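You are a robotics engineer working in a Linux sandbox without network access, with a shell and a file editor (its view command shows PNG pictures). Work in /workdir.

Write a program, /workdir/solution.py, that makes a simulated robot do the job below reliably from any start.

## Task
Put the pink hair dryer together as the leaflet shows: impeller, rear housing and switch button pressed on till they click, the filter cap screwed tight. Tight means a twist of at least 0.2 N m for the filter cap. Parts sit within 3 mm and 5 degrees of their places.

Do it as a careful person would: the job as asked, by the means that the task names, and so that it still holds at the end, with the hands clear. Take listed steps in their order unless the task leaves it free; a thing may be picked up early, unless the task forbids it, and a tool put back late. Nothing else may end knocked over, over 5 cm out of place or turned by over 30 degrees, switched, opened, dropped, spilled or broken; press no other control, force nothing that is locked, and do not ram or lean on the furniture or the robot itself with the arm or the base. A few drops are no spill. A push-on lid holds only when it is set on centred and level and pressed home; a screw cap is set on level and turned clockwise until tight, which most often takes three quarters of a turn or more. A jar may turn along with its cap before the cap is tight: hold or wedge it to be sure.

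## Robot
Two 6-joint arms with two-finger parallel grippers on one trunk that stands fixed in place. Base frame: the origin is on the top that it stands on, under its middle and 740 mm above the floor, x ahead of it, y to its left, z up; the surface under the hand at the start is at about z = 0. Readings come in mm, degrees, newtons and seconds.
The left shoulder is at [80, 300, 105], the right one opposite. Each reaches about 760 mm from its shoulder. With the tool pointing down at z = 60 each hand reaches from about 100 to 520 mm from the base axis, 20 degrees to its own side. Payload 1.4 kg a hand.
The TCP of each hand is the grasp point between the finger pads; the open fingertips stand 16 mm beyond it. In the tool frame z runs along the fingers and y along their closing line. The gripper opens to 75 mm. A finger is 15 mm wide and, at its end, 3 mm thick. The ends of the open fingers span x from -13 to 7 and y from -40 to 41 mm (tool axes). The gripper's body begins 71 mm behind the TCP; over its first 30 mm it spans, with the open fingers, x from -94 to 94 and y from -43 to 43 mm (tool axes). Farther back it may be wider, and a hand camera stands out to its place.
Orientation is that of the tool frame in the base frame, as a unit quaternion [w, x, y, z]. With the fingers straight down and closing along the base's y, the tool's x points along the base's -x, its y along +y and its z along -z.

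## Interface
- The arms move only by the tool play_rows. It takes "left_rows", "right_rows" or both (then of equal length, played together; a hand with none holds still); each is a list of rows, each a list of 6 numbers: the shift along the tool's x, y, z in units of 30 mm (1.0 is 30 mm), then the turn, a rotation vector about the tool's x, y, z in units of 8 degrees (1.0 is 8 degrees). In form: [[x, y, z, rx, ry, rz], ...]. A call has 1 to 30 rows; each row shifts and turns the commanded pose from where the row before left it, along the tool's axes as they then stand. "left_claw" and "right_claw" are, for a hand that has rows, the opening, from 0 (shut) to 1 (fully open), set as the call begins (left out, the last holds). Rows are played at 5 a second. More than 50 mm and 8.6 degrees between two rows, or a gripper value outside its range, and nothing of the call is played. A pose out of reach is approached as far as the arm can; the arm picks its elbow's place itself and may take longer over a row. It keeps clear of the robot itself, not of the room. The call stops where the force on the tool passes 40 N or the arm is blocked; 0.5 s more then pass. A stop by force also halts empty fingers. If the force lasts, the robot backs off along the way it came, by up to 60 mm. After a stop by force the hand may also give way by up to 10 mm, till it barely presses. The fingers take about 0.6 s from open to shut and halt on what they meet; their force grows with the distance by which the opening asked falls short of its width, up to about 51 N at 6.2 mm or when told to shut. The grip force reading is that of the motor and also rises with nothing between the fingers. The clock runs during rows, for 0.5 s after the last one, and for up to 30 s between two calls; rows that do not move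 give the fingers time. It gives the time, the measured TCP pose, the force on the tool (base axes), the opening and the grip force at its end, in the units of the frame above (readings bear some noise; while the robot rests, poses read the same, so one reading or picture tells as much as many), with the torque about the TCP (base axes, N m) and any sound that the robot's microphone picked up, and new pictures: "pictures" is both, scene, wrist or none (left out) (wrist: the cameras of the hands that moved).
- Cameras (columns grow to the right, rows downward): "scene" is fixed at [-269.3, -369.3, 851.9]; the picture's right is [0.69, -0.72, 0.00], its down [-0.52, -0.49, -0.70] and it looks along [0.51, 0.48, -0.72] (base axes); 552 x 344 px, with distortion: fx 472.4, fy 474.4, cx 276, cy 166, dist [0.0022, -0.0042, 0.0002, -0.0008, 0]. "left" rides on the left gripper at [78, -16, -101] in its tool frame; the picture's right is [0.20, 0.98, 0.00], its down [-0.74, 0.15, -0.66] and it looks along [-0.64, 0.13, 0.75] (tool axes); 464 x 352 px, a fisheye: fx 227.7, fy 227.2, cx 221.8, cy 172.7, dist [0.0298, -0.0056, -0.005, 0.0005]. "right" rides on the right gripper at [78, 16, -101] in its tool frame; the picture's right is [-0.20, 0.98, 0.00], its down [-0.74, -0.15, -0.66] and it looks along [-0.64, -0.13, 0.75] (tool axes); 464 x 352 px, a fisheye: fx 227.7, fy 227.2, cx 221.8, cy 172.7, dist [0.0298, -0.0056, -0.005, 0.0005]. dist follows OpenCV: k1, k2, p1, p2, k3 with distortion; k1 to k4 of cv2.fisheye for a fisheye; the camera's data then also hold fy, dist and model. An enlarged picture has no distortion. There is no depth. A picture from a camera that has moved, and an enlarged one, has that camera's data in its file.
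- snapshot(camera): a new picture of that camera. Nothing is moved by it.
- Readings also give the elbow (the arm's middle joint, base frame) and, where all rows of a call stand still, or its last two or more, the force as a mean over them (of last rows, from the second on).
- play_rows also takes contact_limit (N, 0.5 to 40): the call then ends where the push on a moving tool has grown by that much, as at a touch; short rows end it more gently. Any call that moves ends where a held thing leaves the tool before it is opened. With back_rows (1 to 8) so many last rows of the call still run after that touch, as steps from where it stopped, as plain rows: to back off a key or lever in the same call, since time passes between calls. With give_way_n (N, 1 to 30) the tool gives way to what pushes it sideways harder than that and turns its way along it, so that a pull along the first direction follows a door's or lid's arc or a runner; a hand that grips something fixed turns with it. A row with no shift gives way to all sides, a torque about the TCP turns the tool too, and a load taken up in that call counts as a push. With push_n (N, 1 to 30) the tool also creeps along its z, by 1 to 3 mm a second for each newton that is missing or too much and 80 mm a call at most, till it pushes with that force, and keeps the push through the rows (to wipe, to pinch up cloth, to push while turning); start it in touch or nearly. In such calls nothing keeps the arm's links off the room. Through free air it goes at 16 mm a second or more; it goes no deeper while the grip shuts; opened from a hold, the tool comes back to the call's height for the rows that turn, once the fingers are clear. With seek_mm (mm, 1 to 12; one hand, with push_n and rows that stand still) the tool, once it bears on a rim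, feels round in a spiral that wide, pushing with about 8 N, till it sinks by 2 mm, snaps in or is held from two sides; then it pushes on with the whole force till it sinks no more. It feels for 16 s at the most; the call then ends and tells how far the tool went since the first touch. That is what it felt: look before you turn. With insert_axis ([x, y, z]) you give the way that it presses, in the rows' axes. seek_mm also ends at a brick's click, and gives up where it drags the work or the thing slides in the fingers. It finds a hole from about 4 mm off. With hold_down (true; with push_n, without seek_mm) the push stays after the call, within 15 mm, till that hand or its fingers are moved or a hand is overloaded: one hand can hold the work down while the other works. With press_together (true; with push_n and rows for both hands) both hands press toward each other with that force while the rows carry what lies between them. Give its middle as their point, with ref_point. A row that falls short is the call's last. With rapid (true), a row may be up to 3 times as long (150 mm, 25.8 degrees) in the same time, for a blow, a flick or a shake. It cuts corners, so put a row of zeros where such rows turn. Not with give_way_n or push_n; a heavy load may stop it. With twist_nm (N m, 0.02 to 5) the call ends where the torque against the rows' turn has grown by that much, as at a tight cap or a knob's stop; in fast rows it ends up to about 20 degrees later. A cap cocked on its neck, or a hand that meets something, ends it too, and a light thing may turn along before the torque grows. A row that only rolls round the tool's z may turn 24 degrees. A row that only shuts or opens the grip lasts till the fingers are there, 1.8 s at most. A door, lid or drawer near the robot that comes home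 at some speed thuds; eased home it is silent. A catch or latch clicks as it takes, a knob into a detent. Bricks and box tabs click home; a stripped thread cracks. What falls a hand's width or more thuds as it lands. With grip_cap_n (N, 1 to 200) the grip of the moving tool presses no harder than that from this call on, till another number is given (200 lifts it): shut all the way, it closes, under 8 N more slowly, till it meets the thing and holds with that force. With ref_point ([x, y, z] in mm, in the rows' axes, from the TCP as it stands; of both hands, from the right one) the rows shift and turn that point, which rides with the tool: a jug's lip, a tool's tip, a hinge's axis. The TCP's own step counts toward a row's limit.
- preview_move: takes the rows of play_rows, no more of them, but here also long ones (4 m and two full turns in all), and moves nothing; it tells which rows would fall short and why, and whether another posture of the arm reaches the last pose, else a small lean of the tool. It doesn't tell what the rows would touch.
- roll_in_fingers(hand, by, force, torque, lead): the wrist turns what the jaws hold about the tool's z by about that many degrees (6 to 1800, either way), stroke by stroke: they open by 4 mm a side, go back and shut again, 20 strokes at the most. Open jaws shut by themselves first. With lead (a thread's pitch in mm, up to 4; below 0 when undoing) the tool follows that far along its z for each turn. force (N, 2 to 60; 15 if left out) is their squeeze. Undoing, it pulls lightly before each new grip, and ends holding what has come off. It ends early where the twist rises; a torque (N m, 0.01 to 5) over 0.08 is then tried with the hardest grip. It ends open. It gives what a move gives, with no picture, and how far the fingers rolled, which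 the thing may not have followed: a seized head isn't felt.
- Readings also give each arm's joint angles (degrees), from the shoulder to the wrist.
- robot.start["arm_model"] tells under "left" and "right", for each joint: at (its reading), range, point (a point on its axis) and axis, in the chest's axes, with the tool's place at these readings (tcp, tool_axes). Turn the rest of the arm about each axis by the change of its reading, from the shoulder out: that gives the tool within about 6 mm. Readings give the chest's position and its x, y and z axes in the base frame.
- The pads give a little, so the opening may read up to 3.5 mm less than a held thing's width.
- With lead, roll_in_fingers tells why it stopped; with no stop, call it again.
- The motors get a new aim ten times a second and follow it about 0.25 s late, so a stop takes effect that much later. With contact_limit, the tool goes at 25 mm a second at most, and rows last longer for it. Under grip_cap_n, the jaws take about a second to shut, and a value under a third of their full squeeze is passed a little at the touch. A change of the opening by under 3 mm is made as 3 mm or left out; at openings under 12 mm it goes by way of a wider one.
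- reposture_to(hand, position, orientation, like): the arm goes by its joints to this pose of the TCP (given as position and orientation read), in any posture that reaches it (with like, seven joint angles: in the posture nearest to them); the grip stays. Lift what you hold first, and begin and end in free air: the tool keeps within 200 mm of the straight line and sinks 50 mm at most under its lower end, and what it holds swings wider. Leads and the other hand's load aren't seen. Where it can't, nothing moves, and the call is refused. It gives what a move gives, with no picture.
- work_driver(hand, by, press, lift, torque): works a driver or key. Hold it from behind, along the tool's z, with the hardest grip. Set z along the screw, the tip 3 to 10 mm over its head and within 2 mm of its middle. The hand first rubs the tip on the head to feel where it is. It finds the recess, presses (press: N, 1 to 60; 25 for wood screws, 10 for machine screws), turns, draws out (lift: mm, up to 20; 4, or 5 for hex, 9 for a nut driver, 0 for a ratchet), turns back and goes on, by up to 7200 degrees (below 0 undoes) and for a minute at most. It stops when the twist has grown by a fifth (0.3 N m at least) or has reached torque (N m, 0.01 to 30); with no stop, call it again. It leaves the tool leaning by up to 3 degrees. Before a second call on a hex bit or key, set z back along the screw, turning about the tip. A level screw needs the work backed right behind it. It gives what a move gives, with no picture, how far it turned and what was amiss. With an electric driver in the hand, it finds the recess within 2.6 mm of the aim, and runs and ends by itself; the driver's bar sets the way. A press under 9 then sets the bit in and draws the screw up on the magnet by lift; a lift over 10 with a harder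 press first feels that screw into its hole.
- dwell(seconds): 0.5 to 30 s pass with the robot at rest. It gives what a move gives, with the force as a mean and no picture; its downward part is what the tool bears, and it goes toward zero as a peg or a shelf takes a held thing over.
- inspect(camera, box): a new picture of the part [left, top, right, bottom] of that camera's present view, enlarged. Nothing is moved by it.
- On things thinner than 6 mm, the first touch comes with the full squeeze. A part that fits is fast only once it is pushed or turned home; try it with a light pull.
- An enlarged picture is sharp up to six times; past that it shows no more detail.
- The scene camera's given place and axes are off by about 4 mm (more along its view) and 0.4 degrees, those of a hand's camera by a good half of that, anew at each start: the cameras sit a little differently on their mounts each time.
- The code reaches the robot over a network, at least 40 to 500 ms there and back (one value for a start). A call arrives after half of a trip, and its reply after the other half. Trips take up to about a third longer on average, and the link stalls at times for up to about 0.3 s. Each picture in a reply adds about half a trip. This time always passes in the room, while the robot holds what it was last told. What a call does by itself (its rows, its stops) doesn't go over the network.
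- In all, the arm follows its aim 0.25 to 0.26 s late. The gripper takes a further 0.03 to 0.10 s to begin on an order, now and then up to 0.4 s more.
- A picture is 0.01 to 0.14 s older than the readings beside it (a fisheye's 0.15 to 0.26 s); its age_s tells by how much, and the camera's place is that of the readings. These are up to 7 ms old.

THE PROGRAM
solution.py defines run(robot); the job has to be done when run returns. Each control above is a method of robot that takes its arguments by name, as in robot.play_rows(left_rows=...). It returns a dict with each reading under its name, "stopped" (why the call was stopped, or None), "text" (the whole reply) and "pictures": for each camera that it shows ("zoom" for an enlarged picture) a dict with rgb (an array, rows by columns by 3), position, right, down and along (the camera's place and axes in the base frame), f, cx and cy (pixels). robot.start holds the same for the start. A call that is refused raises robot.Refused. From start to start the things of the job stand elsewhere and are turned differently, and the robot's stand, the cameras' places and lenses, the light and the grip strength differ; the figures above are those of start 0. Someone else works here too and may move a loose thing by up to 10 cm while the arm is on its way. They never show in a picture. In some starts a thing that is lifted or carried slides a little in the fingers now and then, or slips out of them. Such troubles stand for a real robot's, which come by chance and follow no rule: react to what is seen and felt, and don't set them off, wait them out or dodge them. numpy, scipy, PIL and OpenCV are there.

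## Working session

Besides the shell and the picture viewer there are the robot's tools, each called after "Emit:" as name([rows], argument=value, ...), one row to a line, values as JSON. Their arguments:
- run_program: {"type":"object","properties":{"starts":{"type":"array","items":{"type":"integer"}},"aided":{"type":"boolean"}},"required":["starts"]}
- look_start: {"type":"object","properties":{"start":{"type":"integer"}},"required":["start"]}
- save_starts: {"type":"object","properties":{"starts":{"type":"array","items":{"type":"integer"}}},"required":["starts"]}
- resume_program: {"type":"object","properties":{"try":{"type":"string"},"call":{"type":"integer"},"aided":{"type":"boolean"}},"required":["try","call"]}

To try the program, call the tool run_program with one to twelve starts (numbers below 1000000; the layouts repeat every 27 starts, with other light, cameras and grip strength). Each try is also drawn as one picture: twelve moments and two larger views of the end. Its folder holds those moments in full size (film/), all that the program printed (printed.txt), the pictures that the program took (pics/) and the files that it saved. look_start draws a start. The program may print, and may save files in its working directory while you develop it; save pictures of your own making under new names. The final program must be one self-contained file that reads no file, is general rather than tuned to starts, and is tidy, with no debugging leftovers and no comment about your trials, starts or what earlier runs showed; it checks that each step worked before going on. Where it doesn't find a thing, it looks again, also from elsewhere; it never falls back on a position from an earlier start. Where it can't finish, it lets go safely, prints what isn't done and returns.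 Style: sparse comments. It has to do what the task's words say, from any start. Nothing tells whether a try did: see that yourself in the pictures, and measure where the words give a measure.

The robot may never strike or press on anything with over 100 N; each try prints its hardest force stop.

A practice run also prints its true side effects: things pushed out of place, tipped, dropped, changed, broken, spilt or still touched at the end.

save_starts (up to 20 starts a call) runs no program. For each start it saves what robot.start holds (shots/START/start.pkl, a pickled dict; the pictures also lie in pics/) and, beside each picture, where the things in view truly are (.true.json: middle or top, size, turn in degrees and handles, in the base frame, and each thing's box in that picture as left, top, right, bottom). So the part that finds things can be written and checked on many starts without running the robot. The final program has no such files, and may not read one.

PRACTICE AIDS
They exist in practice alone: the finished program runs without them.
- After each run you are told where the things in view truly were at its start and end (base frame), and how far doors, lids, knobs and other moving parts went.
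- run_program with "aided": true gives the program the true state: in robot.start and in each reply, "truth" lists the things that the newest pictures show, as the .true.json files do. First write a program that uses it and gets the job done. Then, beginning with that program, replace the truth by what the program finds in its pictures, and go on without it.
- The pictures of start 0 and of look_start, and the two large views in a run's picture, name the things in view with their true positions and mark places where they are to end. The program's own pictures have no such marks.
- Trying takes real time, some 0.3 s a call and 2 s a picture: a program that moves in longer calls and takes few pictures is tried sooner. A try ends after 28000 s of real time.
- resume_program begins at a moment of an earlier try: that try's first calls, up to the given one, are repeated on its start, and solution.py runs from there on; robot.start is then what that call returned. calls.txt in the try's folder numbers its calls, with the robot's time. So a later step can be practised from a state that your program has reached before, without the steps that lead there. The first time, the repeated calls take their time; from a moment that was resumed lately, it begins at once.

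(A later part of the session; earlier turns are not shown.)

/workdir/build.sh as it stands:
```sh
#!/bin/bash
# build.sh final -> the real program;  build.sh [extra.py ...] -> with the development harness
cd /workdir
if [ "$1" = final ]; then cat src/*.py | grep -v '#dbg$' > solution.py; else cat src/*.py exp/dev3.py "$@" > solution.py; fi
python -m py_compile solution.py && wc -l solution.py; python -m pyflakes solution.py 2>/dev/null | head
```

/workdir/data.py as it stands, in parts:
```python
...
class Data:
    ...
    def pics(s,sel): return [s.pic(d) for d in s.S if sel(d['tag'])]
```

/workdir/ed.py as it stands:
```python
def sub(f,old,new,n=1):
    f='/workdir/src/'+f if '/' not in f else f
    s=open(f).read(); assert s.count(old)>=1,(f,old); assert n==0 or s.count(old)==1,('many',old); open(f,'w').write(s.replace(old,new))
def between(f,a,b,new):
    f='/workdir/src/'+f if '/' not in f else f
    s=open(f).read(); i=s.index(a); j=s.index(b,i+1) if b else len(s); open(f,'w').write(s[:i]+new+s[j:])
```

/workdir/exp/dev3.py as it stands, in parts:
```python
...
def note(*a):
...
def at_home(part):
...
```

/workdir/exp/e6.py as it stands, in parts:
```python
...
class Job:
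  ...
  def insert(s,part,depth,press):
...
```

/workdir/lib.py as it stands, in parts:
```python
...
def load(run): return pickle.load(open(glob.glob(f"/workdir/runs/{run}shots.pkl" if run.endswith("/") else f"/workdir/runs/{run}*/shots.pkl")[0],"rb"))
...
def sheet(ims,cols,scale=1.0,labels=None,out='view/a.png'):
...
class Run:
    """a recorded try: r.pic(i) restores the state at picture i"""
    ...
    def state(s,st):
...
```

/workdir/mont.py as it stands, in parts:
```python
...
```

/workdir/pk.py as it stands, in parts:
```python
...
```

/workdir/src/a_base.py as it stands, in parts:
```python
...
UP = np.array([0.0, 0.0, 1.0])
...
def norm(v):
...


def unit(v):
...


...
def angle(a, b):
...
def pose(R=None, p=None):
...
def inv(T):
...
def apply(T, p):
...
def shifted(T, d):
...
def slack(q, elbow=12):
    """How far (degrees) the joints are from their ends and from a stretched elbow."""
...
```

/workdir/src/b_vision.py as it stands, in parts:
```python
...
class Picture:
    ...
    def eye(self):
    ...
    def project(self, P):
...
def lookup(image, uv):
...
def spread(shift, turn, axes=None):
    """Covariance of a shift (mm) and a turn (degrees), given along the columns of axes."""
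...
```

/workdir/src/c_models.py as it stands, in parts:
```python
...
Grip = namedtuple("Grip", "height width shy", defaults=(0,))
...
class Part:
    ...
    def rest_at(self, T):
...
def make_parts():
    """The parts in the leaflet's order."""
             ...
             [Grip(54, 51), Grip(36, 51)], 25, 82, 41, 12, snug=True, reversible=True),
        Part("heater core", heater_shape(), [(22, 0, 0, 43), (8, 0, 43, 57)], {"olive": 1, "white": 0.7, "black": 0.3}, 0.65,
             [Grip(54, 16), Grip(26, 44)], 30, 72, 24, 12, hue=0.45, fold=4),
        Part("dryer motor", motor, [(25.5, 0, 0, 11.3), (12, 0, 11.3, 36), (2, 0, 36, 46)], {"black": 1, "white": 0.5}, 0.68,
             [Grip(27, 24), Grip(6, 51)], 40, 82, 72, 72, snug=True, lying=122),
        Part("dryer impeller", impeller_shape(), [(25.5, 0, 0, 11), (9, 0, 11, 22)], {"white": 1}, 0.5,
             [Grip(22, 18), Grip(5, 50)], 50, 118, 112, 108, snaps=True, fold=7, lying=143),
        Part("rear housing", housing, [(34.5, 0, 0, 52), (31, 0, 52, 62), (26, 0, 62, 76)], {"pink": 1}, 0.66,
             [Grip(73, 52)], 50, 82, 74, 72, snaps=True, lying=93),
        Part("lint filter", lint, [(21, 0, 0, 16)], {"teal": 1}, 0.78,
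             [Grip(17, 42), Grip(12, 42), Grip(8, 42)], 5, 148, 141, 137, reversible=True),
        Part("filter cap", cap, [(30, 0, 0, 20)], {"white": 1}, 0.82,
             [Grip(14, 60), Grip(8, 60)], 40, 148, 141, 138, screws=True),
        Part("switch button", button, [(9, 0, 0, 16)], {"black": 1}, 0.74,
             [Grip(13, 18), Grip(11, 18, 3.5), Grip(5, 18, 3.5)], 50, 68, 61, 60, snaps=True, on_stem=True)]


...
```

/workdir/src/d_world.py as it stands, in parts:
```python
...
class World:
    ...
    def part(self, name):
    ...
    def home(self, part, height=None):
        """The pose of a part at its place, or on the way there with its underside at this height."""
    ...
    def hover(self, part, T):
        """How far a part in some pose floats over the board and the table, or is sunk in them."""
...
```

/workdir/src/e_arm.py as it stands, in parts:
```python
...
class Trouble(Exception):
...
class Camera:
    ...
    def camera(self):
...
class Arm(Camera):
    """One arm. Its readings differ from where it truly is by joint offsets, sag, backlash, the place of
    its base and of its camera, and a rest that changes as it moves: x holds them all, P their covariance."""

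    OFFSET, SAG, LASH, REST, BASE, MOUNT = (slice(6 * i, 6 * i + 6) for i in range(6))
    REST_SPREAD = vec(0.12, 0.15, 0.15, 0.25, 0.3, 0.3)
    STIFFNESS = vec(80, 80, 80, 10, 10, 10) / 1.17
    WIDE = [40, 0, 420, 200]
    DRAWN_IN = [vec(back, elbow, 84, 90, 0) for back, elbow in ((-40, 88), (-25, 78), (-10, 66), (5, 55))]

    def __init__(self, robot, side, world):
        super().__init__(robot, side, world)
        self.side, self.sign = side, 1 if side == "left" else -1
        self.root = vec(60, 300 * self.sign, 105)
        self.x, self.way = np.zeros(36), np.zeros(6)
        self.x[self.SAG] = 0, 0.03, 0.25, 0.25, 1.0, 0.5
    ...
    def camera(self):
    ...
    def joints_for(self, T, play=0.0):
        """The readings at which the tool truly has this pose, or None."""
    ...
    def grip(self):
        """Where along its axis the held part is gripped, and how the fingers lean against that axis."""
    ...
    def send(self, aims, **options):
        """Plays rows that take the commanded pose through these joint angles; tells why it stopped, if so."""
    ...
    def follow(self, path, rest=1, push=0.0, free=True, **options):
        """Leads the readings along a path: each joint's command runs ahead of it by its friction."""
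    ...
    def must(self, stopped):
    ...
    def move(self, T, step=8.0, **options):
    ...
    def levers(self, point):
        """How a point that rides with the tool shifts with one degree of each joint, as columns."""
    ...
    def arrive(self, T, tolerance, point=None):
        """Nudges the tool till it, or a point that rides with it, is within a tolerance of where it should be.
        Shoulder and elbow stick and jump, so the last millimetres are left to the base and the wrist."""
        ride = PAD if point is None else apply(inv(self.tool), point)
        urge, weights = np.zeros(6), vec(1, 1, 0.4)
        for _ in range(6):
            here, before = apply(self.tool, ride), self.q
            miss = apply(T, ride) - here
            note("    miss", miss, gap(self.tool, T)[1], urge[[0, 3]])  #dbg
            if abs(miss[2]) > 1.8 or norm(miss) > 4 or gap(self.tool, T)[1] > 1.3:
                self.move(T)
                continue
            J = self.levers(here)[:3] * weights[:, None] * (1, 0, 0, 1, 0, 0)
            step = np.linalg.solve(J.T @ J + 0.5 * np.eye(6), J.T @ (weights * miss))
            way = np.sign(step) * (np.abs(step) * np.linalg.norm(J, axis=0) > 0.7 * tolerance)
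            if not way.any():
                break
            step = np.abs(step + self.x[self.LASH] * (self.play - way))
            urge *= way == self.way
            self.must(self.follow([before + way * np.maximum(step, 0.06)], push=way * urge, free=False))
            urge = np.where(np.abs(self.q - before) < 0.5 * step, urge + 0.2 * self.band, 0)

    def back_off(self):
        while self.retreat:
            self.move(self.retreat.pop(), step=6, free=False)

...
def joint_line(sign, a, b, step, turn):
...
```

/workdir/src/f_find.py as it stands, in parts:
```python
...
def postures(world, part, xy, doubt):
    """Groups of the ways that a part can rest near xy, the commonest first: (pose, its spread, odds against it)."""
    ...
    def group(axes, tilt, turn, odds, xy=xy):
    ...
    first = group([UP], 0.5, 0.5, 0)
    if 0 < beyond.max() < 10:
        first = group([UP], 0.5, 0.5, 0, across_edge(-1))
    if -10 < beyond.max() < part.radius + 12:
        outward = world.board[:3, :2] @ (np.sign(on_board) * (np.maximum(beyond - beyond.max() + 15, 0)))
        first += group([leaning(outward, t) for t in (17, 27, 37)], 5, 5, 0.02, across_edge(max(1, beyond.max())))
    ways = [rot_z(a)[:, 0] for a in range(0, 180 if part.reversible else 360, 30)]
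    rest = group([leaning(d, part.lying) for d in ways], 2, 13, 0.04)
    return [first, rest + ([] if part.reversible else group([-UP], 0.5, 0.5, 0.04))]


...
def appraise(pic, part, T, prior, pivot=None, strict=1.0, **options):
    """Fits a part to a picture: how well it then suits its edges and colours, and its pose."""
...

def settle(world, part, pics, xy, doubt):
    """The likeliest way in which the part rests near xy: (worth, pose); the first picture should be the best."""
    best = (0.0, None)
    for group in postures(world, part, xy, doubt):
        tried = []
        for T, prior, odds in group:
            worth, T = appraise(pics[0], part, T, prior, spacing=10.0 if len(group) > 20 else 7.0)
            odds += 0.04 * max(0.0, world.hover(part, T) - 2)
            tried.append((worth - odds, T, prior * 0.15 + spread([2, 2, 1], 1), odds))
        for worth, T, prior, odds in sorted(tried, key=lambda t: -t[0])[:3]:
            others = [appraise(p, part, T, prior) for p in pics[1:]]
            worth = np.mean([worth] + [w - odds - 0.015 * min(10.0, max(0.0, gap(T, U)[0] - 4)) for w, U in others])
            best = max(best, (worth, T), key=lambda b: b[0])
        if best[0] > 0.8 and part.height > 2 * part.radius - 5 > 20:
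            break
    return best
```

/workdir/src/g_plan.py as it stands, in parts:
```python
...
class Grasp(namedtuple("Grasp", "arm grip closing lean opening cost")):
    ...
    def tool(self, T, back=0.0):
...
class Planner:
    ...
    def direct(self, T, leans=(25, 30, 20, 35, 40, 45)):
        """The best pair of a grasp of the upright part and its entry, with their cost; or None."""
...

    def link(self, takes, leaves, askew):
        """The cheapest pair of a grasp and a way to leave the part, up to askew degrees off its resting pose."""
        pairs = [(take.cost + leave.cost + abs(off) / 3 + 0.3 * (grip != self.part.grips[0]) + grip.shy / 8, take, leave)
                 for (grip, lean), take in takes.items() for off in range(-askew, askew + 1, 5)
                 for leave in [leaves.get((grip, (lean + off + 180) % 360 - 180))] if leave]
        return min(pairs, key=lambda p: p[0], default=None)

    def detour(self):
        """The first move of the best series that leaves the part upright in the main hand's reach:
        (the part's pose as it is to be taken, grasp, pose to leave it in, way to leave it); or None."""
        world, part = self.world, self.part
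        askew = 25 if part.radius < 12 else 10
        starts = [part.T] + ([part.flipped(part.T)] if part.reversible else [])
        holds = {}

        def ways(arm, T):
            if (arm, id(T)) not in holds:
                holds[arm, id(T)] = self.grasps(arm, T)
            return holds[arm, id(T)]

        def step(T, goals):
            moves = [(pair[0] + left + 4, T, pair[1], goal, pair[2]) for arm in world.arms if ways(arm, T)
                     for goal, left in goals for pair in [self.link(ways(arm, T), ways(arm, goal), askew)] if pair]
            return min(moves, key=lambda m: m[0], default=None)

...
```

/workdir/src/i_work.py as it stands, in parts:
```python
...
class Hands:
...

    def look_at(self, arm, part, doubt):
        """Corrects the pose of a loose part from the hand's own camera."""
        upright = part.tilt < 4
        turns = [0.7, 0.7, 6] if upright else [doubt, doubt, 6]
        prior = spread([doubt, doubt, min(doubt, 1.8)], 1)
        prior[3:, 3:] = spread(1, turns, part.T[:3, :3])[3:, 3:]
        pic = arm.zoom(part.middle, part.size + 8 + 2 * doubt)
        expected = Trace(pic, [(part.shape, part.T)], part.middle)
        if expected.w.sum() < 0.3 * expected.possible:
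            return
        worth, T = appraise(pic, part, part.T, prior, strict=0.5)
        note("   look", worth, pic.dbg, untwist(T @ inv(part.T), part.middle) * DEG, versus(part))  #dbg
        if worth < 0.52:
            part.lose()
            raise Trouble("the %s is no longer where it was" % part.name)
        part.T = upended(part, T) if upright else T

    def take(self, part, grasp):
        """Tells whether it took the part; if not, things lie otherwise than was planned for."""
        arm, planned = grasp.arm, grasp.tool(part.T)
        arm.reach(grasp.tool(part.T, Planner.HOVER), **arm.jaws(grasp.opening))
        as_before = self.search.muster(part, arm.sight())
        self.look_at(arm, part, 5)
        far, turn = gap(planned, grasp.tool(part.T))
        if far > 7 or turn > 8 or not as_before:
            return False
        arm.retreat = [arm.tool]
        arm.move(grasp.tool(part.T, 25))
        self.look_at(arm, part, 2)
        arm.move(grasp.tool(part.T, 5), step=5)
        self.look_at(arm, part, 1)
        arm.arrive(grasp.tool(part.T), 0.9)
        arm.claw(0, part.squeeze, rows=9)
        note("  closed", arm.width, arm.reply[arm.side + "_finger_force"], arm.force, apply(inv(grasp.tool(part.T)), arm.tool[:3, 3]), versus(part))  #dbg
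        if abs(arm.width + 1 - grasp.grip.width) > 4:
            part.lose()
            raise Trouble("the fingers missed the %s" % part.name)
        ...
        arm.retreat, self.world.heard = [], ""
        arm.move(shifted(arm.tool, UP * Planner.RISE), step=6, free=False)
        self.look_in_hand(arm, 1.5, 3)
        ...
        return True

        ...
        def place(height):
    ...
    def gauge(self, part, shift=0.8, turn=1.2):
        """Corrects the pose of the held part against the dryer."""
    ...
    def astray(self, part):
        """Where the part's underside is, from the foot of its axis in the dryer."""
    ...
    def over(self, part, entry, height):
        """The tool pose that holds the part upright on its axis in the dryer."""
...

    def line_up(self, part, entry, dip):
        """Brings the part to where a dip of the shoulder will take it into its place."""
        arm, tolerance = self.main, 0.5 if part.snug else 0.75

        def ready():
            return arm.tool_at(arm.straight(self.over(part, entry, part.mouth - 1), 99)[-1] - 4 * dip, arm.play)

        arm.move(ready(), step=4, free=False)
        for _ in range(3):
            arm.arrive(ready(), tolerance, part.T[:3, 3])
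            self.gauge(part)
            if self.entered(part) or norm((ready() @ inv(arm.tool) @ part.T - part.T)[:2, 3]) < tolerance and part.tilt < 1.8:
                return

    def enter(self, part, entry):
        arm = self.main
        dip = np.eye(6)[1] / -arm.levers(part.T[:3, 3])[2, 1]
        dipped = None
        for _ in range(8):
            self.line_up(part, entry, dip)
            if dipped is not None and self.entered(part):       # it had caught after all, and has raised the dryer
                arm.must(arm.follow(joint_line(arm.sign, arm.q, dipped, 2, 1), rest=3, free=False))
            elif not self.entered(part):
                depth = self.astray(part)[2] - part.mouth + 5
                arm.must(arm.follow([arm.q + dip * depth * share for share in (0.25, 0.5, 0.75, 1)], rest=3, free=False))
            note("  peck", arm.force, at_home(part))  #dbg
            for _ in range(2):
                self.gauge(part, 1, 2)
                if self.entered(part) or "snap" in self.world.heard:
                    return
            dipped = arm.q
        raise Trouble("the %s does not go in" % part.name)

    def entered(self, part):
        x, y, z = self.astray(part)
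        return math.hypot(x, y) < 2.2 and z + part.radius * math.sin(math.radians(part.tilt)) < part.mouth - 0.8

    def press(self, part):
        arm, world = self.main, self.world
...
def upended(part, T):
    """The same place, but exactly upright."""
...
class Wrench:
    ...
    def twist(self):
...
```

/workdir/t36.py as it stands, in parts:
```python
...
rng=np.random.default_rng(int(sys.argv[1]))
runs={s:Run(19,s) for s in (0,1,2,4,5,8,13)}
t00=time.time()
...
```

```bash
cd /workdir && sed -n '/PUT IN dryer motor/,/deep/p' runs/021_start3/log.txt | grep -v focus | sed -n '5,52p' | sed -E 's/gauge [0-9.]+ [0-9.]+ (\[[^]]*\]) \[[^]]*\] (AT \[[^]]*\]).*/G \1 \2/; s/ p[0-9]+ +/ /' | cut -c1-80 | paste - - ; cat > /tmp/q.py <<'E'
import sys; sys.path.insert(0,'/workdir')
from lib import *
d=load('021_start3/')
for i,s in enumerate(d['shots']):
    if 160<s['call']<226 and s['cam']=='left':
        a=s['state']['arms'][0]; print(s['call'],a['q'],a['aim']-a['q'],a['band'])
E
python /tmp/q.py
```

```text
c154 miss [4.16 1.33 0.39] 0.69 [0.00 0.00]	c155 miss [1.83 -0.24 0.37] 0.36 [0.00 0.00]
c156 miss [1.14 0.80 0.20] 0.17 [0.07 0.00]	c157 miss [1.15 0.80 0.20] 0.17 [0.14 0.17]
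c158 miss [-0.16 0.24 -0.09] 0.18 [0.00 0.00]	c160 G [0.09 0.03 0.04 0.01 0.03 -0.00] AT [1.59 2.06 84.7]
c160 miss [-3.03 -3.82 -0.24] 0.47 [0.00 0.00]	c161 miss [0.32 -0.94 1.14] 0.15 [0.00 0.00]
c162 miss [-0.59 0.29 0.70] 0.20 [0.07 0.00]	c163 miss [-0.53 0.30 0.75] 0.19 [0.07 0.17]
c164 miss [-0.55 0.28 0.75] 0.19 [0.07 0.35]	c165 miss [1.27 -1.17 1.36] 0.36 [0.07 0.00]
c168 G [-0.23 0.03 0.06 0.28 0.31 0.00] AT [-1.54 -0.33 83.1]	c168 miss [2.76 2.10 1.87] 0.79 [0.00 0.00]
c169 miss [1.16 0.23 2.00] 0.38 [0.00 0.00]	c170 miss [0.80 0.00 1.57] 0.32 [0.00 0.00]
c171 miss [-0.00 0.61 1.68] 0.15 [0.08 0.00]	c172 miss [-0.76 -0.03 1.68] 0.20 [0.00 0.00]
c173 miss [0.46 -0.37 2.00] 0.35 [0.00 0.00]	c176 G [0.07 -0.09 -0.03 -0.07 -0.14 0.00] AT [0.84 2.34 83.7]
c177 peck [-1.89 0.94 -1.18] AT [-0.16 0.81 81.0] [0.01 0.28] TRUE [-0 3 82.0] t	c179 G [0.04 -0.01 -0.02 -0.08 -0.18 -0.00] AT [0.56 1.19 81.7]
c181 G [0.01 -0.03 0.02 0.03 -0.03 0.00] AT [0.56 1.19 81.7]	c182 miss [3.77 2.46 0.46] 0.73 [0.00 0.00]
c183 miss [0.37 0.03 0.29] 0.19 [0.00 0.00]	c185 G [0.09 0.01 -0.15 0.02 0.16 -0.00] AT [1.10 1.63 83.0]
c185 miss [-2.39 -3.35 1.69] 0.70 [0.00 0.00]	c186 miss [1.11 -0.66 2.37] 0.36 [0.00 0.00]
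c187 miss [-0.78 0.95 -2.58] 0.25 [0.00 0.00]	c188 miss [0.03 0.13 -0.22] 0.08 [0.00 0.00]
c190 G [-0.02 -0.01 0.11 -0.01 -0.09 0.00] AT [-0.72 -1.33 84.9]	c190 miss [1.95 3.10 -0.46] 0.80 [0.00 0.00]
c191 miss [-0.65 -0.41 -0.34] 0.14 [0.00 0.17]	c192 miss [-0.75 -0.34 -0.19] 0.10 [0.00 0.17]
c193 miss [-0.44 -0.79 -0.05] 0.17 [0.07 0.00]	c194 miss [-0.06 -0.77 -0.14] 0.16 [0.14 0.00]
c195 miss [-0.39 0.65 -0.46] 0.24 [0.00 0.00]	c198 G [-0.14 0.05 0.11 0.13 0.19 0.00] AT [0.67 2.04 84.9]
c199 peck [-0.40 0.17 0.68] AT [0.08 1.90 81.5] [0.11 -0.24] TRUE [-0 3 83.0] t1	c201 G [0.10 -0.10 -0.09 -0.15 -0.35 -0.00] AT [0.64 1.48 81.7]
c203 G [-0.04 0.03 0.06 -0.06 -0.05 -0.00] AT [0.62 1.46 81.7]	c204 miss [3.01 3.93 -0.52] 0.74 [0.00 0.00]
c205 miss [1.28 1.94 0.03] 0.16 [0.00 0.00]	c206 miss [0.57 1.17 -0.16] 0.12 [0.08 0.16]
c207 miss [-0.02 0.56 -0.17] 0.24 [0.00 0.16]	c208 miss [-0.01 0.68 -0.26] 0.21 [0.00 0.16]
c209 miss [0.60 -0.39 0.32] 0.38 [0.00 0.00]	c212 G [-0.05 0.09 -0.00 0.11 0.29 -0.01] AT [1.20 2.71 84.4]
167 [37.4   4.54 99.24 48.91 90.72  5.12] [ 0.31 -0.48  0.44 -0.95  0.48  0.39] [0.36 0.99 0.96 0.87 0.83 0.61]
175 [36.57  4.13 99.55 48.58 90.46  4.86] [-0.07 -1.06 -1.05  0.34 -0.71 -0.57] [0.36 1.03 0.95 0.87 0.82 0.63]
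178 [36.54  4.7  99.59 48.48 90.24  4.86] [-0.16  1.6  -0.52  0.54 -0.2  -0.32] [0.36 1.03 0.95 0.87 0.82 0.63]
180 [36.54  4.7  99.59 48.48 90.24  4.86] [-0.16  1.59 -0.52  0.54 -0.19 -0.32] [0.36 1.03 0.95 0.87 0.82 0.63]
184 [36.42  4.3  99.55 48.47 90.52  5.05] [-0.24 -0.86  0.64 -0.58  1.    0.46] [0.36 1.01 0.92 0.85 0.83 0.63]
189 [37.52  4.34 99.1  48.79 90.85  4.76] [ 0.24 -1.06  0.96 -0.77  0.88 -0.44] [0.36 1.02 0.9  0.83 0.83 0.62]
197 [36.94  4.37 99.1  49.03 90.78  4.77] [ 0.24 -0.51  0.44  0.69  0.54 -0.18] [0.36 1.02 0.9  0.83 0.83 0.62]
200 [36.91  4.92 99.16 49.03 90.7   4.71] [ 0.21  1.8   0.39  0.41  0.49 -0.24] [0.36 1.02 0.9  0.83 0.83 0.62]
202 [36.91  4.92 99.16 49.03 90.7   4.71] [ 0.21  1.8   0.39  0.41  0.49 -0.24] [0.36 1.02 0.9  0.83 0.83 0.62]
211 [36.21  4.43 99.12 48.96 90.36  5.12] [-0.16 -0.48  0.45 -0.79  0.48 -0.24] [0.39 1.02 0.9  0.82 0.83 0.63]
219 [37.04  4.42 99.1  49.09 90.57  5.14] [-0.08 -0.52  0.46  0.61  0.52 -0.25] [0.38 1.02 0.92 0.82 0.84 0.63]
223 [36.89  4.41 99.15 48.81 90.58  5.06] [ 0.55 -0.52  0.43 -0.39  0.52 -0.17] [0.38 1.02 0.92 0.82 0.84 0.63]
```

```bash
cd /workdir && grep -E "found dryer imp|FETCH dryer imp|moved|TROUBLE" runs/021_start30/log.txt | cut -c1-200; grep -h -E "found" runs/021_start*/log.txt | awk '{e=$0; sub(/.*found /,"",e); print e}' | awk '$3<0.85' | cut -c1-90 | head -20; grep -h -E " moved" runs/021_start*/log.txt; cat > /tmp/q.py <<'E'
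import sys; sys.path.insert(0,'/workdir')
from lib import *
for s,i,k in ((4,205,1),(6,117,0)):
    d=load('021_start%d/'%s); print(d['shots'][i]['state']['arms'][k]['q'])
E
python /tmp/q.py; grep -h END runs/021_start*/log.txt
```

```text
c35 p24  found dryer impeller 0.91 tilt 145/35 err [1.64 8.29 -5.69]
c172 p86 TROUBLE the dryer motor is no longer where it was
c231 p114 FETCH dryer impeller False None
c231 p114 TROUBLE no hand can take the dryer impeller where it lies
c238 p120  found dryer impeller 0.90 tilt 35/35 err [-0.00 3.12 0.21]
c238 p120 FETCH dryer impeller False (4.72 left h22 lean40 world5 az-27 open42 cost0.3 [284.4 -30.9 14.0] [0.00 0.00 1.00] left h22 lean40 world40 az-4 open42 cost0.3)
c270 p134 FETCH dryer impeller (0.10 left h22 lean25 world25 az-4 open42 cost0.1) False
lint filter 0.74 tilt 36/36 err [-1.60 2.32 2.75]
mica liner 0.72 tilt 89/90 err [-0.62 -2.33 -0.54]
rear housing 0.82 tilt 0/0 err [1.90 1.90 -1.34]
lint filter 0.81 tilt 1/0 err [-2.09 0.74 0.02]
lint filter 0.81 tilt 1/0 err [0.53 -1.15 0.38]
switch button 0.82 tilt 0/0 err [0.67 -1.67 -0.26]
lint filter 0.83 tilt 1/0 err [-0.45 -1.05 0.30]
[ 9.23 60.19 35.52 51.28 87.02 -6.52]
[-1.02 73.77 18.58 49.63 57.81 12.22]
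c652 p252 END t=787 cpu=67 real=2265
c1024 p402 END t=1433 cpu=189 real=3708
c791 p290 END t=1049 cpu=150 real=2860
c729 p282 END t=985 cpu=310 real=2701
c721 p285 END t=917 cpu=126 real=2511
c969 p372 END t=1341 cpu=64 real=3519
c665 p248 END t=1012 cpu=70 real=2731
c603 p228 END t=765 cpu=49 real=2558
c779 p301 END t=907 cpu=67 real=2532
c747 p310 END t=926 cpu=153 real=2476
c721 p272 END t=930 cpu=88 real=2588
c684 p266 END t=855 cpu=121 real=2384
```

```bash
cd /workdir && cat > t37.py <<'E'
from lib import *
for s in map(int,sys.argv[1:]):
    r=Run(21,s); out=[]
    for i,d in enumerate(r.S):
        if 'look_at' in d['tag'] and 'look_at' not in r.S[i-1]['tag']:
            pic=r.pic(i); w=r.w; p=next(q for q in w.parts if q.state!='home'); t0=time.time()
            res=[]
            for g in postures(w,p,p.middle,5):
                for T,C,odds in g:
                    v,T=appraise(pic,p,T,C,strict=0.5,spacing=10.0); res.append((v-0.04*max(0,w.hover(p,T)-2),angle(T[:3,2],p.T[:3,2])))
            same=lambda a:a<15 or p.reversible and a>165
            a=max([v for v,a in res if same(a)]+[0]); b=max((v,a) for v,a in res if not same(a))
            out.append('%s%d %.2f/%.2f@%d'%(p.name.split()[-1][:3],p.tilt,a,*b)+('!!' if b[0]>a-0.03 else ''))
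    print(s,' | '.join(out),flush=True)
E
(python t37.py 0 3 4 5 6 > /tmp/a1 &  python t37.py 7 10 30 38 39 > /tmp/a2; wait); cat /tmp/a1 /tmp/a2
```

```text
0 lin0 1.02/0.49@88 | cor90 1.08/0.56@179 | cor0 0.95/0.55@88 | mot0 0.97/0.30@31 | imp0 0.80/0.46@179 | hou0 0.99/0.34@92 | fil35 0.77/0.35@23 | fil0 0.81/0.38@87 | cap0 0.94/0.77@179 | but0 1.02/0.81@179
3 lin0 0.99/0.66@89 | cor0 1.06/0.51@89 | mot0 1.07/0.34@123 | imp35 0.96/0.78@178 | imp0 0.85/0.55@141 | hou0 1.05/0.40@94 | fil0 0.85/0.34@91 | cap0 1.06/1.01@179 | but179 0.78/0.57@179 | but90 0.93/0.53@173 | but0 1.16/0.90@179
4 lin89 1.24/0.96@90 | lin0 0.09/0.24@89!! | lin0 1.04/0.54@89 | cor0 1.10/0.53@91 | mot0 1.13/0.30@121 | imp0 0.89/0.47@179 | hou0 1.14/0.41@94 | fil0 0.84/0.45@88 | fil0 0.85/0.49@95 | cap0 0.97/0.97@179!! | but0 1.11/0.89@179
5 lin0 1.09/0.70@90 | cor0 1.01/0.58@89 | mot0 1.06/0.30@118 | imp37 1.02/0.82@177 | imp0 0.91/0.53@179 | hou19 1.13/0.48@16 | hou0 1.07/0.38@94 | fil0 0.92/0.20@95 | fil1 0.85/0.38@87 | cap0 0.90/0.77@179 | but0 1.07/0.78@179
6 lin0 0.91/0.53@90 | cor0 1.04/0.53@86 | mot0 0.99/0.40@124 | imp38 0.96/0.57@178 | imp0 0.75/0.55@179 | hou0 0.97/0.37@93 | hou0 1.02/0.37@91 | fil1 0.78/0.41@86 | cap22 0.94/0.55@93 | cap21 0.91/0.34@93 | cap0 0.90/0.77@179 | but0 0.99/0.75@179
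7 lin0 0.96/0.58@90 | cor90 0.99/0.52@178 | cor87 1.04/0.67@178 | cor89 1.10/0.61@85 | cor0 0.98/0.59@89 | mot0 1.04/0.31@122 | imp0 0.82/0.46@179 | hou0 0.97/0.37@94 | fil0 0.82/0.39@88 | cap0 0.85/0.85@179!! | but0 1.00/0.77@179
10 lin0 0.06/0.02@89 | lin0 1.01/0.56@90 | lin0 1.03/0.58@89 | cor0 1.03/0.59@179 | cor0 1.04/0.62@179 | mot0 1.00/0.34@119 | imp0 0.91/0.54@179 | hou0 0.97/0.44@91 | fil30 0.81/0.36@30 | fil90 0.92/0.44@149 | fil81 0.92/0.49@141 | fil73 0.00/0.91@159!! | fil1 0.88/0.27@94 | cap0 0.98/0.98@179!! | but0 1.08/0.76@179
30 lin0 0.99/0.58@89 | cor0 1.01/0.53@89 | mot0 0.00/0.00@122!! | mot0 1.04/0.39@120 | imp34 0.93/0.77@179 | imp0 0.89/0.55@143 | hou0 1.02/0.44@92 | fil0 0.88/0.34@88 | cap0 1.04/0.94@178 | but179 0.97/0.82@179 | but90 1.01/0.75@178 | but0 1.13/0.85@179
38 lin89 1.08/0.14@97 | lin0 1.06/0.62@89 | cor0 1.05/0.57@90 | mot0 1.02/0.28@120 | imp0 0.93/0.48@145 | hou0 1.07/0.35@95 | fil27 1.04/0.41@115 | fil0 0.83/0.38@88 | cap0 0.89/0.92@179!! | but0 1.12/0.87@179
39 lin0 1.02/0.49@90 | cor0 0.97/0.47@86 | mot0 1.01/0.29@121 | imp0 0.88/0.47@143 | hou0 1.01/0.36@91 | fil0 0.83/0.45@83 | cap0 0.94/0.95@179!! | but0 0.94/0.73@179
```

```bash
cd /workdir && grep -E "FETCH lint|set down|  down" runs/021_start10/log.txt | cut -c1-230;  grep -E "FETCH heater|set down|  down" runs/021_start7/log.txt | cut -c1-230; cat > /tmp/q.py <<'E'
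import sys; sys.path.insert(0,'/workdir')
from lib import *
ims=[]
for s in (39,3):
    r=Run(21,s)
    for i,d in enumerate(r.S):
        if 'look_at' in d['tag'] and d['state']['parts'][5]['state']=='home' and d['state']['parts'][6]['state']=='loose':
            pic=r.pic(i+1); p=r.w.parts[6]; _,T=appraise(pic,p,p.T,spread(1,1))
            g=np.mgrid[-32:32:400j,-32:32:400j].reshape(2,-1).T
            uv=pic.project(apply(T,np.c_[g,np.full(len(g),20.)]))[0].reshape(400,400,2)
            ims+=[pic.rgb,lookup(pic.rgb,uv)]
            rr=np.hypot(*g.T).reshape(400,400); v=ims[-1].mean(2)
            print([int(v[np.abs(rr-x)<0.25].mean()) for x in np.arange(1,31,0.5)])
            break
sheet(ims,4,0.6)
E
python /tmp/q.py
```

```text
c257 p127   down [0.20 -0.27 6.20] tilt 0/1 err [0.90 0.43 -23.8] old
c260 p128   set down 1.04 tilt 0/0 err [0.59 -0.79 0.57]
c382 p179   down [-0.39 0.39 2.27] tilt 0/0 err [-1.88 1.83 -28.9] old
c385 p180   set down 0.93 tilt 0/0 err [0.53 0.13 -0.14]
c618 p282 FETCH lint filter False (12.92 left h17 lean75 world45 az7 open66 cost0.7 [237.0 57.9 35.0] [-0.50 -0.87 0.00] left h17 lean75 world15 az-63 open66 cost1.0)
c643 p293   down [0.17 -1.43 3.93] tilt 91/91 err [2.35 -5.86 -24.7] old
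c646 p294   set down 0.81 tilt 90/90 err [1.15 0.30 3.02]
c646 p294 FETCH lint filter False (7.16 right h17 lean-40 world50 az-3 open66 cost0.8 [195.3 -10.5 14.0] [0.00 0.00 1.00] right h17 lean-40 world40 az-94 open66 cost2.2)
c653 p299 FETCH lint filter False (6.73 right h17 lean-40 world42 az-6 open66 cost0.4 [195.3 -10.5 14.0] [0.00 0.00 1.00] right h17 lean-40 world40 az-94 open66 cost2.2)
c658 p303 FETCH lint filter False (6.34 right h17 lean-35 world39 az-8 open66 cost0.2 [195.3 -10.5 14.0] [0.00 0.00 1.00] right h17 lean-35 world35 az-94 open66 cost2.0)
c682 p315   down [-0.36 -0.97 3.27] tilt 0/21 err [-3.71 3.96 -23.7] old
c685 p316   set down 1.05 tilt 1/0 err [-0.23 0.05 2.39]
c685 p316 FETCH lint filter (0.14 left h17 lean25 world24 az7 open66 cost0.1) False
c106 p66 FETCH heater core False (11.93 left h26 lean-90 world0 az52 open68 cost0.5 [230.4 -21.4 36.0] [-0.50 0.87 0.00] left h26 lean-90 world0 az2 open68 cost0.0)
c130 p78   down [0.10 0.21 1.11] tilt 90/92 err [2.52 -4.81 -31.9] old
c133 p79   set down 0.97 tilt 87/90 err [-0.07 -1.23 0.98]
c133 p79 FETCH heater core False (6.62 left h54 lean-35 world52 az2 open40 cost0.9 [138.5 66.2 0.00] [0.00 0.00 1.00] left h54 lean-35 world35 az85 open40 cost1.6)
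c142 p83 FETCH heater core False (7.08 left h26 lean-35 world54 az2 open68 cost1.1 [138.5 66.2 0.00] [0.00 0.00 1.00] left h26 lean-35 world35 az85 open68 cost1.6)
c162 p94   down [0.26 0.57 2.97] tilt 1/0 err [1.23 -6.83 -28.9] old
c165 p95   set down 1.11 tilt 1/0 err [-1.54 -0.53 0.65]
c165 p95 FETCH heater core (0.06 right h54 lean25 world25 az-3 open40 cost0.1) False
[126, 131, 134, 142, 147, 147, 144, 140, 138, 139, 140, 136, 131, 127, 124, 118, 115, 115, 115, 120, 125, 120, 108, 106, 105, 100, 99, 100, 103, 109, 112, 105, 93, 92, 94, 93, 93, 96, 99, 105, 109, 103, 91, 88, 89, 85, 83, 82, 80, 80, 91, 116, 130, 133, 133, 133, 133, 128, 120, 115]
[236, 228, 220, 216, 216, 219, 224, 226, 224, 219, 216, 211, 207, 206, 206, 208, 210, 209, 202, 195, 191, 189, 190, 190, 192, 196, 199, 199, 191, 183, 178, 176, 178, 177, 180, 184, 186, 183, 174, 161, 151, 148, 145, 141, 141, 140, 142, 141, 134, 133, 157, 205, 225, 230, 231, 230, 224, 192, 144, 126]
```

View /workdir/view/a.png

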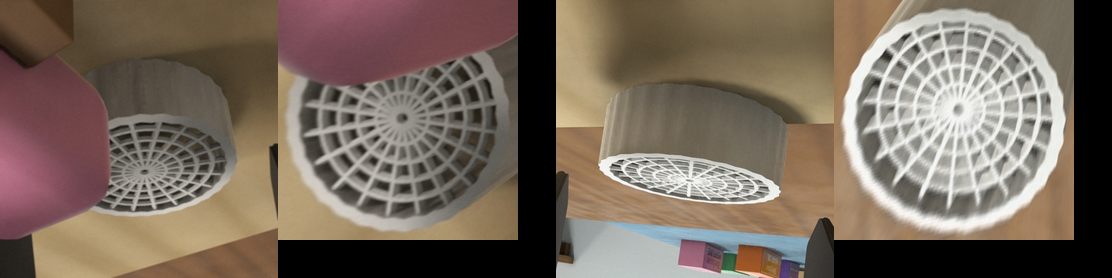

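```bash
cd /workdir && python t33.py 21 | cut -c1-170 | head; cat > /tmp/p.py <<'E'
import sys; sys.path.insert(0,'/workdir')
from ed import *
between('i_work.py','''    def line_up(self''','''    def entered(self''','''    def line_up(self, part, entry, dip):
        """Brings the part to where a dip of the shoulder will take it into its place."""
        arm, tolerance = self.main, 0.5 if part.snug else 0.75

        def ready():
            point = part.T[:3, 3]
            return twist(-4 * arm.levers(point) @ dip, point) @ self.over(part, entry, part.mouth - 1)

        arm.move(ready(), step=4, free=False)
        for _ in range(3):
            arm.arrive(ready(), tolerance, part.T[:3, 3])
            self.gauge(part)
            if self.entered(part) or norm((ready() @ inv(arm.tool) @ part.T - part.T)[:2, 3]) < tolerance and part.tilt < 1.8:
                return

    def enter(self, part, entry):
        arm = self.main
        dip = arm.SHOULDER / -arm.levers(part.T[:3, 3])[2, 1]
        dipped = None
        for _ in range(8):
            self.line_up(part, entry, dip)
            if dipped is not None and self.entered(part):       # it had caught after all, and has raised the dryer
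                arm.must(arm.follow(joint_line(arm.sign, arm.q, dipped, 2, 1), rest=3, free=False))
            elif not self.entered(part):
                depth = self.astray(part)[2] - part.mouth + 5
                arm.must(arm.follow([arm.q + dip * depth * share for share in (0.25, 0.5, 0.75, 1)], rest=3, free=False))
            note("  peck", arm.force, at_home(part))  #dbg
            for more in (0.5, 0.5, 0):
                self.gauge(part, 1, 2)
                if self.entered(part) or "snap" in self.world.heard:
                    return
                x, y, z = self.astray(part)
                if more and (z > part.mouth + 0.6 or math.hypot(x, y) < 0.8):       # the shoulder may have stuck
                    arm.must(arm.send([arm.aim + more * share * arm.SHOULDER for share in (0.5, 1, 1, 1)]))
            dipped = arm.q
        raise Trouble("the %s does not go in" % part.name)

''')
sub('e_arm.py','''    WIDE = [40''','''    SHOULDER = np.eye(6)[1]
    WIDE = [40''')
sub('e_arm.py','''            if not way.any():
                break
''','''            if not way.any():
                if point is None or (np.abs(self.aim - self.q) < 0.75 * self.band).all():
                    break
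                self.must(self.follow([before], rest=0, free=False))        # or a joint may yet slip on
                continue
''')
sub('e_arm.py','''        for _ in range(6):
            here, before''','''        for _ in range(7):
            here, before''')
sub('e_arm.py','''    def back_off(self):''','''    def lift(self, by):
        """Raises the tool, at a slant toward the base if the arm is stretched."""
        inward = unit((self.root - self.tool[:3, 3]) * (1, 1, 0))
        goals = [shifted(self.tool, by * (UP + slant * inward)) for slant in (0, 0.3, 0.7)]
        self.move(next((T for T in goals if slack(self.joints_for(T), elbow=8) > -1), goals[-1]), step=6, free=False)

    def back_off(self):''')
sub('i_work.py','''arm.move(shifted(arm.tool, UP * Planner.RISE), step=6, free=False)''','arm.lift(Planner.RISE)')
sub('i_work.py','''            raise Trouble("the %s is no longer where it was" % part.name)
        part.T = upended(part, T) if upright else T
''','''            raise Trouble("the %s is no longer where it was" % part.name)
        part.T = upended(part, T) if upright else T
        if afresh:
            other, T = settle(self.world, part, [pic], part.middle, doubt, strict=0.5)
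            if other > worth + 0.06 and 15 < angle(T[:3, 2], part.T[:3, 2]) < (165 if part.reversible else 181):
                note("   otherwise", other)  #dbg
                part.rest_at(T)
''')
sub('i_work.py','''    def look_at(self, arm, part, doubt):
        """Corrects the pose of a loose part from the hand's own camera."""''','''    def look_at(self, arm, part, doubt, afresh=False):
        """Corrects the pose of a loose part from the hand's own camera; afresh, it also weighs other postures."""''')
sub('i_work.py','self.look_at(arm, part, 5)','self.look_at(arm, part, 5, afresh=True)')
sub('f_find.py','def settle(world, part, pics, xy, doubt):','def settle(world, part, pics, xy, doubt, strict=1.0):')
sub('f_find.py','appraise(pics[0], part, T, prior, spacing','appraise(pics[0], part, T, prior, strict=strict, spacing')
sub('f_find.py','group([-UP], 0.5, 0.5, 0.04)','group([-UP], 0.5, 0.5, 0.15 if part.screws else 0.04)')
sub('g_plan.py','''    def link(self, takes, leaves, askew):
        """The cheapest pair of a grasp and a way to leave the part, up to askew degrees off its resting pose."""
        pairs = [(take.cost + leave.cost + abs(off) / 3 + ''','''    def link(self, takes, leaves, askew):
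        """The cheapest pair of a grasp and a way to leave the part, up to askew degrees off its resting pose."""
        pairs = [(take.cost + leave.cost + 6 * abs(off) / askew + ''')
sub('g_plan.py','''        askew = 25 if part.radius < 12 else 10
''','''        tipping = math.degrees(math.atan2(part.radius, part.height / 2))
        askew = 5 * round((tipping - (12 if self.daring else 26)) / 5)
''')
sub('c_models.py','[Grip(73, 52)], 50','[Grip(73, 52), Grip(36, 66)], 50')
E
python /tmp/p.py && ./build.sh && python - <<'E'
from lib import *
for p in make_parts(): t=math.degrees(math.atan2(p.radius,p.height/2)); print(p.name,round(t),5*round((t-26)/5),5*round((t-12)/5))
E
```

```text
2448 solution.py
mica liner 40 15 30
heater core 38 10 25
dryer motor 48 20 35
dryer impeller 67 40 55
rear housing 42 15 30
lint filter 69 45 55
filter cap 72 45 60
switch button 48 20 35
```

```bash
cd /workdir && cat > /tmp/p.py <<'E'
import sys; sys.path.insert(0,'/workdir')
from ed import *
sub('g_plan.py','''        tipping = math.degrees(math.atan2(part.radius, part.height / 2))
        askew = 5 * round((tipping - (12 if self.daring else 26)) / 5)
''','')
sub('g_plan.py','''    def link(self, takes, leaves, askew):
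        """The cheapest pair of a grasp and a way to leave the part, up to askew degrees off its resting pose."""
''','''    def link(self, takes, leaves, upright):
        """The cheapest pair of a grasp and a way to leave the part, askew if need be, so that it tips into its pose."""
        tipping = math.degrees(math.atan2(self.part.radius, self.part.height / 2))
        askew = 5 * max(1, round(((tipping if upright else 95 - tipping) - (12 if self.daring else 26)) / 5))
''')
sub('g_plan.py','ways(arm, goal), askew)]','ways(arm, goal), goal[2, 2] > 0.9)]')
E
python /tmp/p.py && ./build.sh && cat > t27.py <<'E'
"""t27.py RUN starts: offline planner test"""
from lib import *
def az(g,T):
    G=g.tool(T); return f"{g.arm.side[0]} h{g.grip.height} l{g.lean} wl{angle(G[:3,2],-UP):.0f} c{g.cost:.1f}"
for n in map(int,sys.argv[2:]):
    r=Run(int(sys.argv[1]),n); r.state(r.points[0][1]); w=r.w; main=r.job.hands.main
    for p in w.parts:
        txt='%d '%n+p.name.split()[-1][:4]+str(round(p.tilt)); t0=time.time()
        for k in range(4):
            P=Planner(w,p,main); d=p.tilt<4 and P.direct(p.T)
            if d and (d[0]<7 or k): txt+=f' DIRECT {d[0]:.1f}'; break
            m=P.detour()
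            if not m: txt+=' FAIL'+(f' direct {d[0]:.1f}' if d else ''); break
            T,take,goal,leave=m; txt+=f' [{P.dbg:.1f}: {az(take,T)} -> T{angle(goal[:3,2],UP):.0f} {az(leave,goal)}]'; p.T=goal
        if k or 'FAIL' in txt: print(txt,round(time.time()-t0,1))
        p.T=w.home(p); p.state='home'
E
(python t27.py 21 0 3 4 5 > /tmp/a1 &  python t27.py 21 6 7 10 38 > /tmp/a2; wait); cat /tmp/a1 /tmp/a2
```

```text
2448 solution.py
0 core90 [7.8: l h54 l55 wl38 c2.4 -> T0 l h54 l55 wl55 c1.3] DIRECT 0.1 3.8
0 filt36 [5.7: r h17 l30 wl10 c1.5 -> T0 r h17 l30 wl30 c0.1] DIRECT 0.1 11.1
3 impe35 [4.7: l h22 l40 wl5 c0.3 -> T0 l h22 l40 wl40 c0.3] DIRECT 0.1 8.5
3 butt180 [20.8: l h5 l145 wl35 c2.3 -> T90 l h5 l135 wl45 c0.6] [10.1: r h13 l50 wl40 c2.7 -> T0 r h13 l50 wl50 c0.8] DIRECT 2.6 59.7
4 line89 [10.4: l h36 l60 wl33 c2.7 -> T0 l h36 l55 wl55 c1.3] DIRECT 0.1 6.8
5 impe38 [5.5: l h22 l45 wl12 c0.8 -> T0 l h22 l45 wl45 c0.5] DIRECT 0.1 4.4
5 hous19 [5.2: l h73 l20 wl1 c0.6 -> T0 l h73 l20 wl20 c0.0] DIRECT 0.6 5.5
5 filt1 [4.3: l h17 l0 wl1 c0.2 -> T0 l h17 l0 wl0 c0.0] DIRECT 0.1 12.2
6 impe38 [10.2: l h22 l70 wl47 c2.2 -> T0 l h22 l55 wl55 c1.5] DIRECT 0.1 4.7
6 cap22 [4.6: r h14 l-25 wl3 c0.5 -> T0 r h14 l-25 wl25 c0.0] DIRECT 0.1 7.4
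7 core90 [12.1: l h26 l-90 wl0 c0.6 -> T90 l h26 l-90 wl0 c0.0] [7.1: l h26 l-35 wl55 c1.1 -> T0 l h26 l-35 wl35 c1.6] DIRECT 0.1 32.0
10 core0 [4.3: l h54 l0 wl0 c0.1 -> T0 l h54 l0 wl0 c0.1] DIRECT 0.1 6.9
10 filt30 [9.3: l h17 l75 wl45 c0.7 -> T0 l h17 l50 wl50 c1.1] DIRECT 0.2 6.7
38 line89 [9.2: l h54 l-40 wl49 c2.6 -> T0 l h54 l-40 wl40 c2.4] DIRECT 0.2 4.1
38 filt28 [4.5: r h17 l-5 wl23 c0.3 -> T0 r h17 l-5 wl5 c0.0] DIRECT 0.2 11.8
```

```bash
cd /workdir && sed -i 's/Run(19,s) for s in (0,1,2,4,5,8,13)/Run(21,s) for s in (0,3,4,5,6,7,10,38,39)/' t36.py && (nohup nice -n 19 python t36.py 1 > mc1.txt 2>&1 &) ; cp -r src old/src_022
```

```text
(no output)
```

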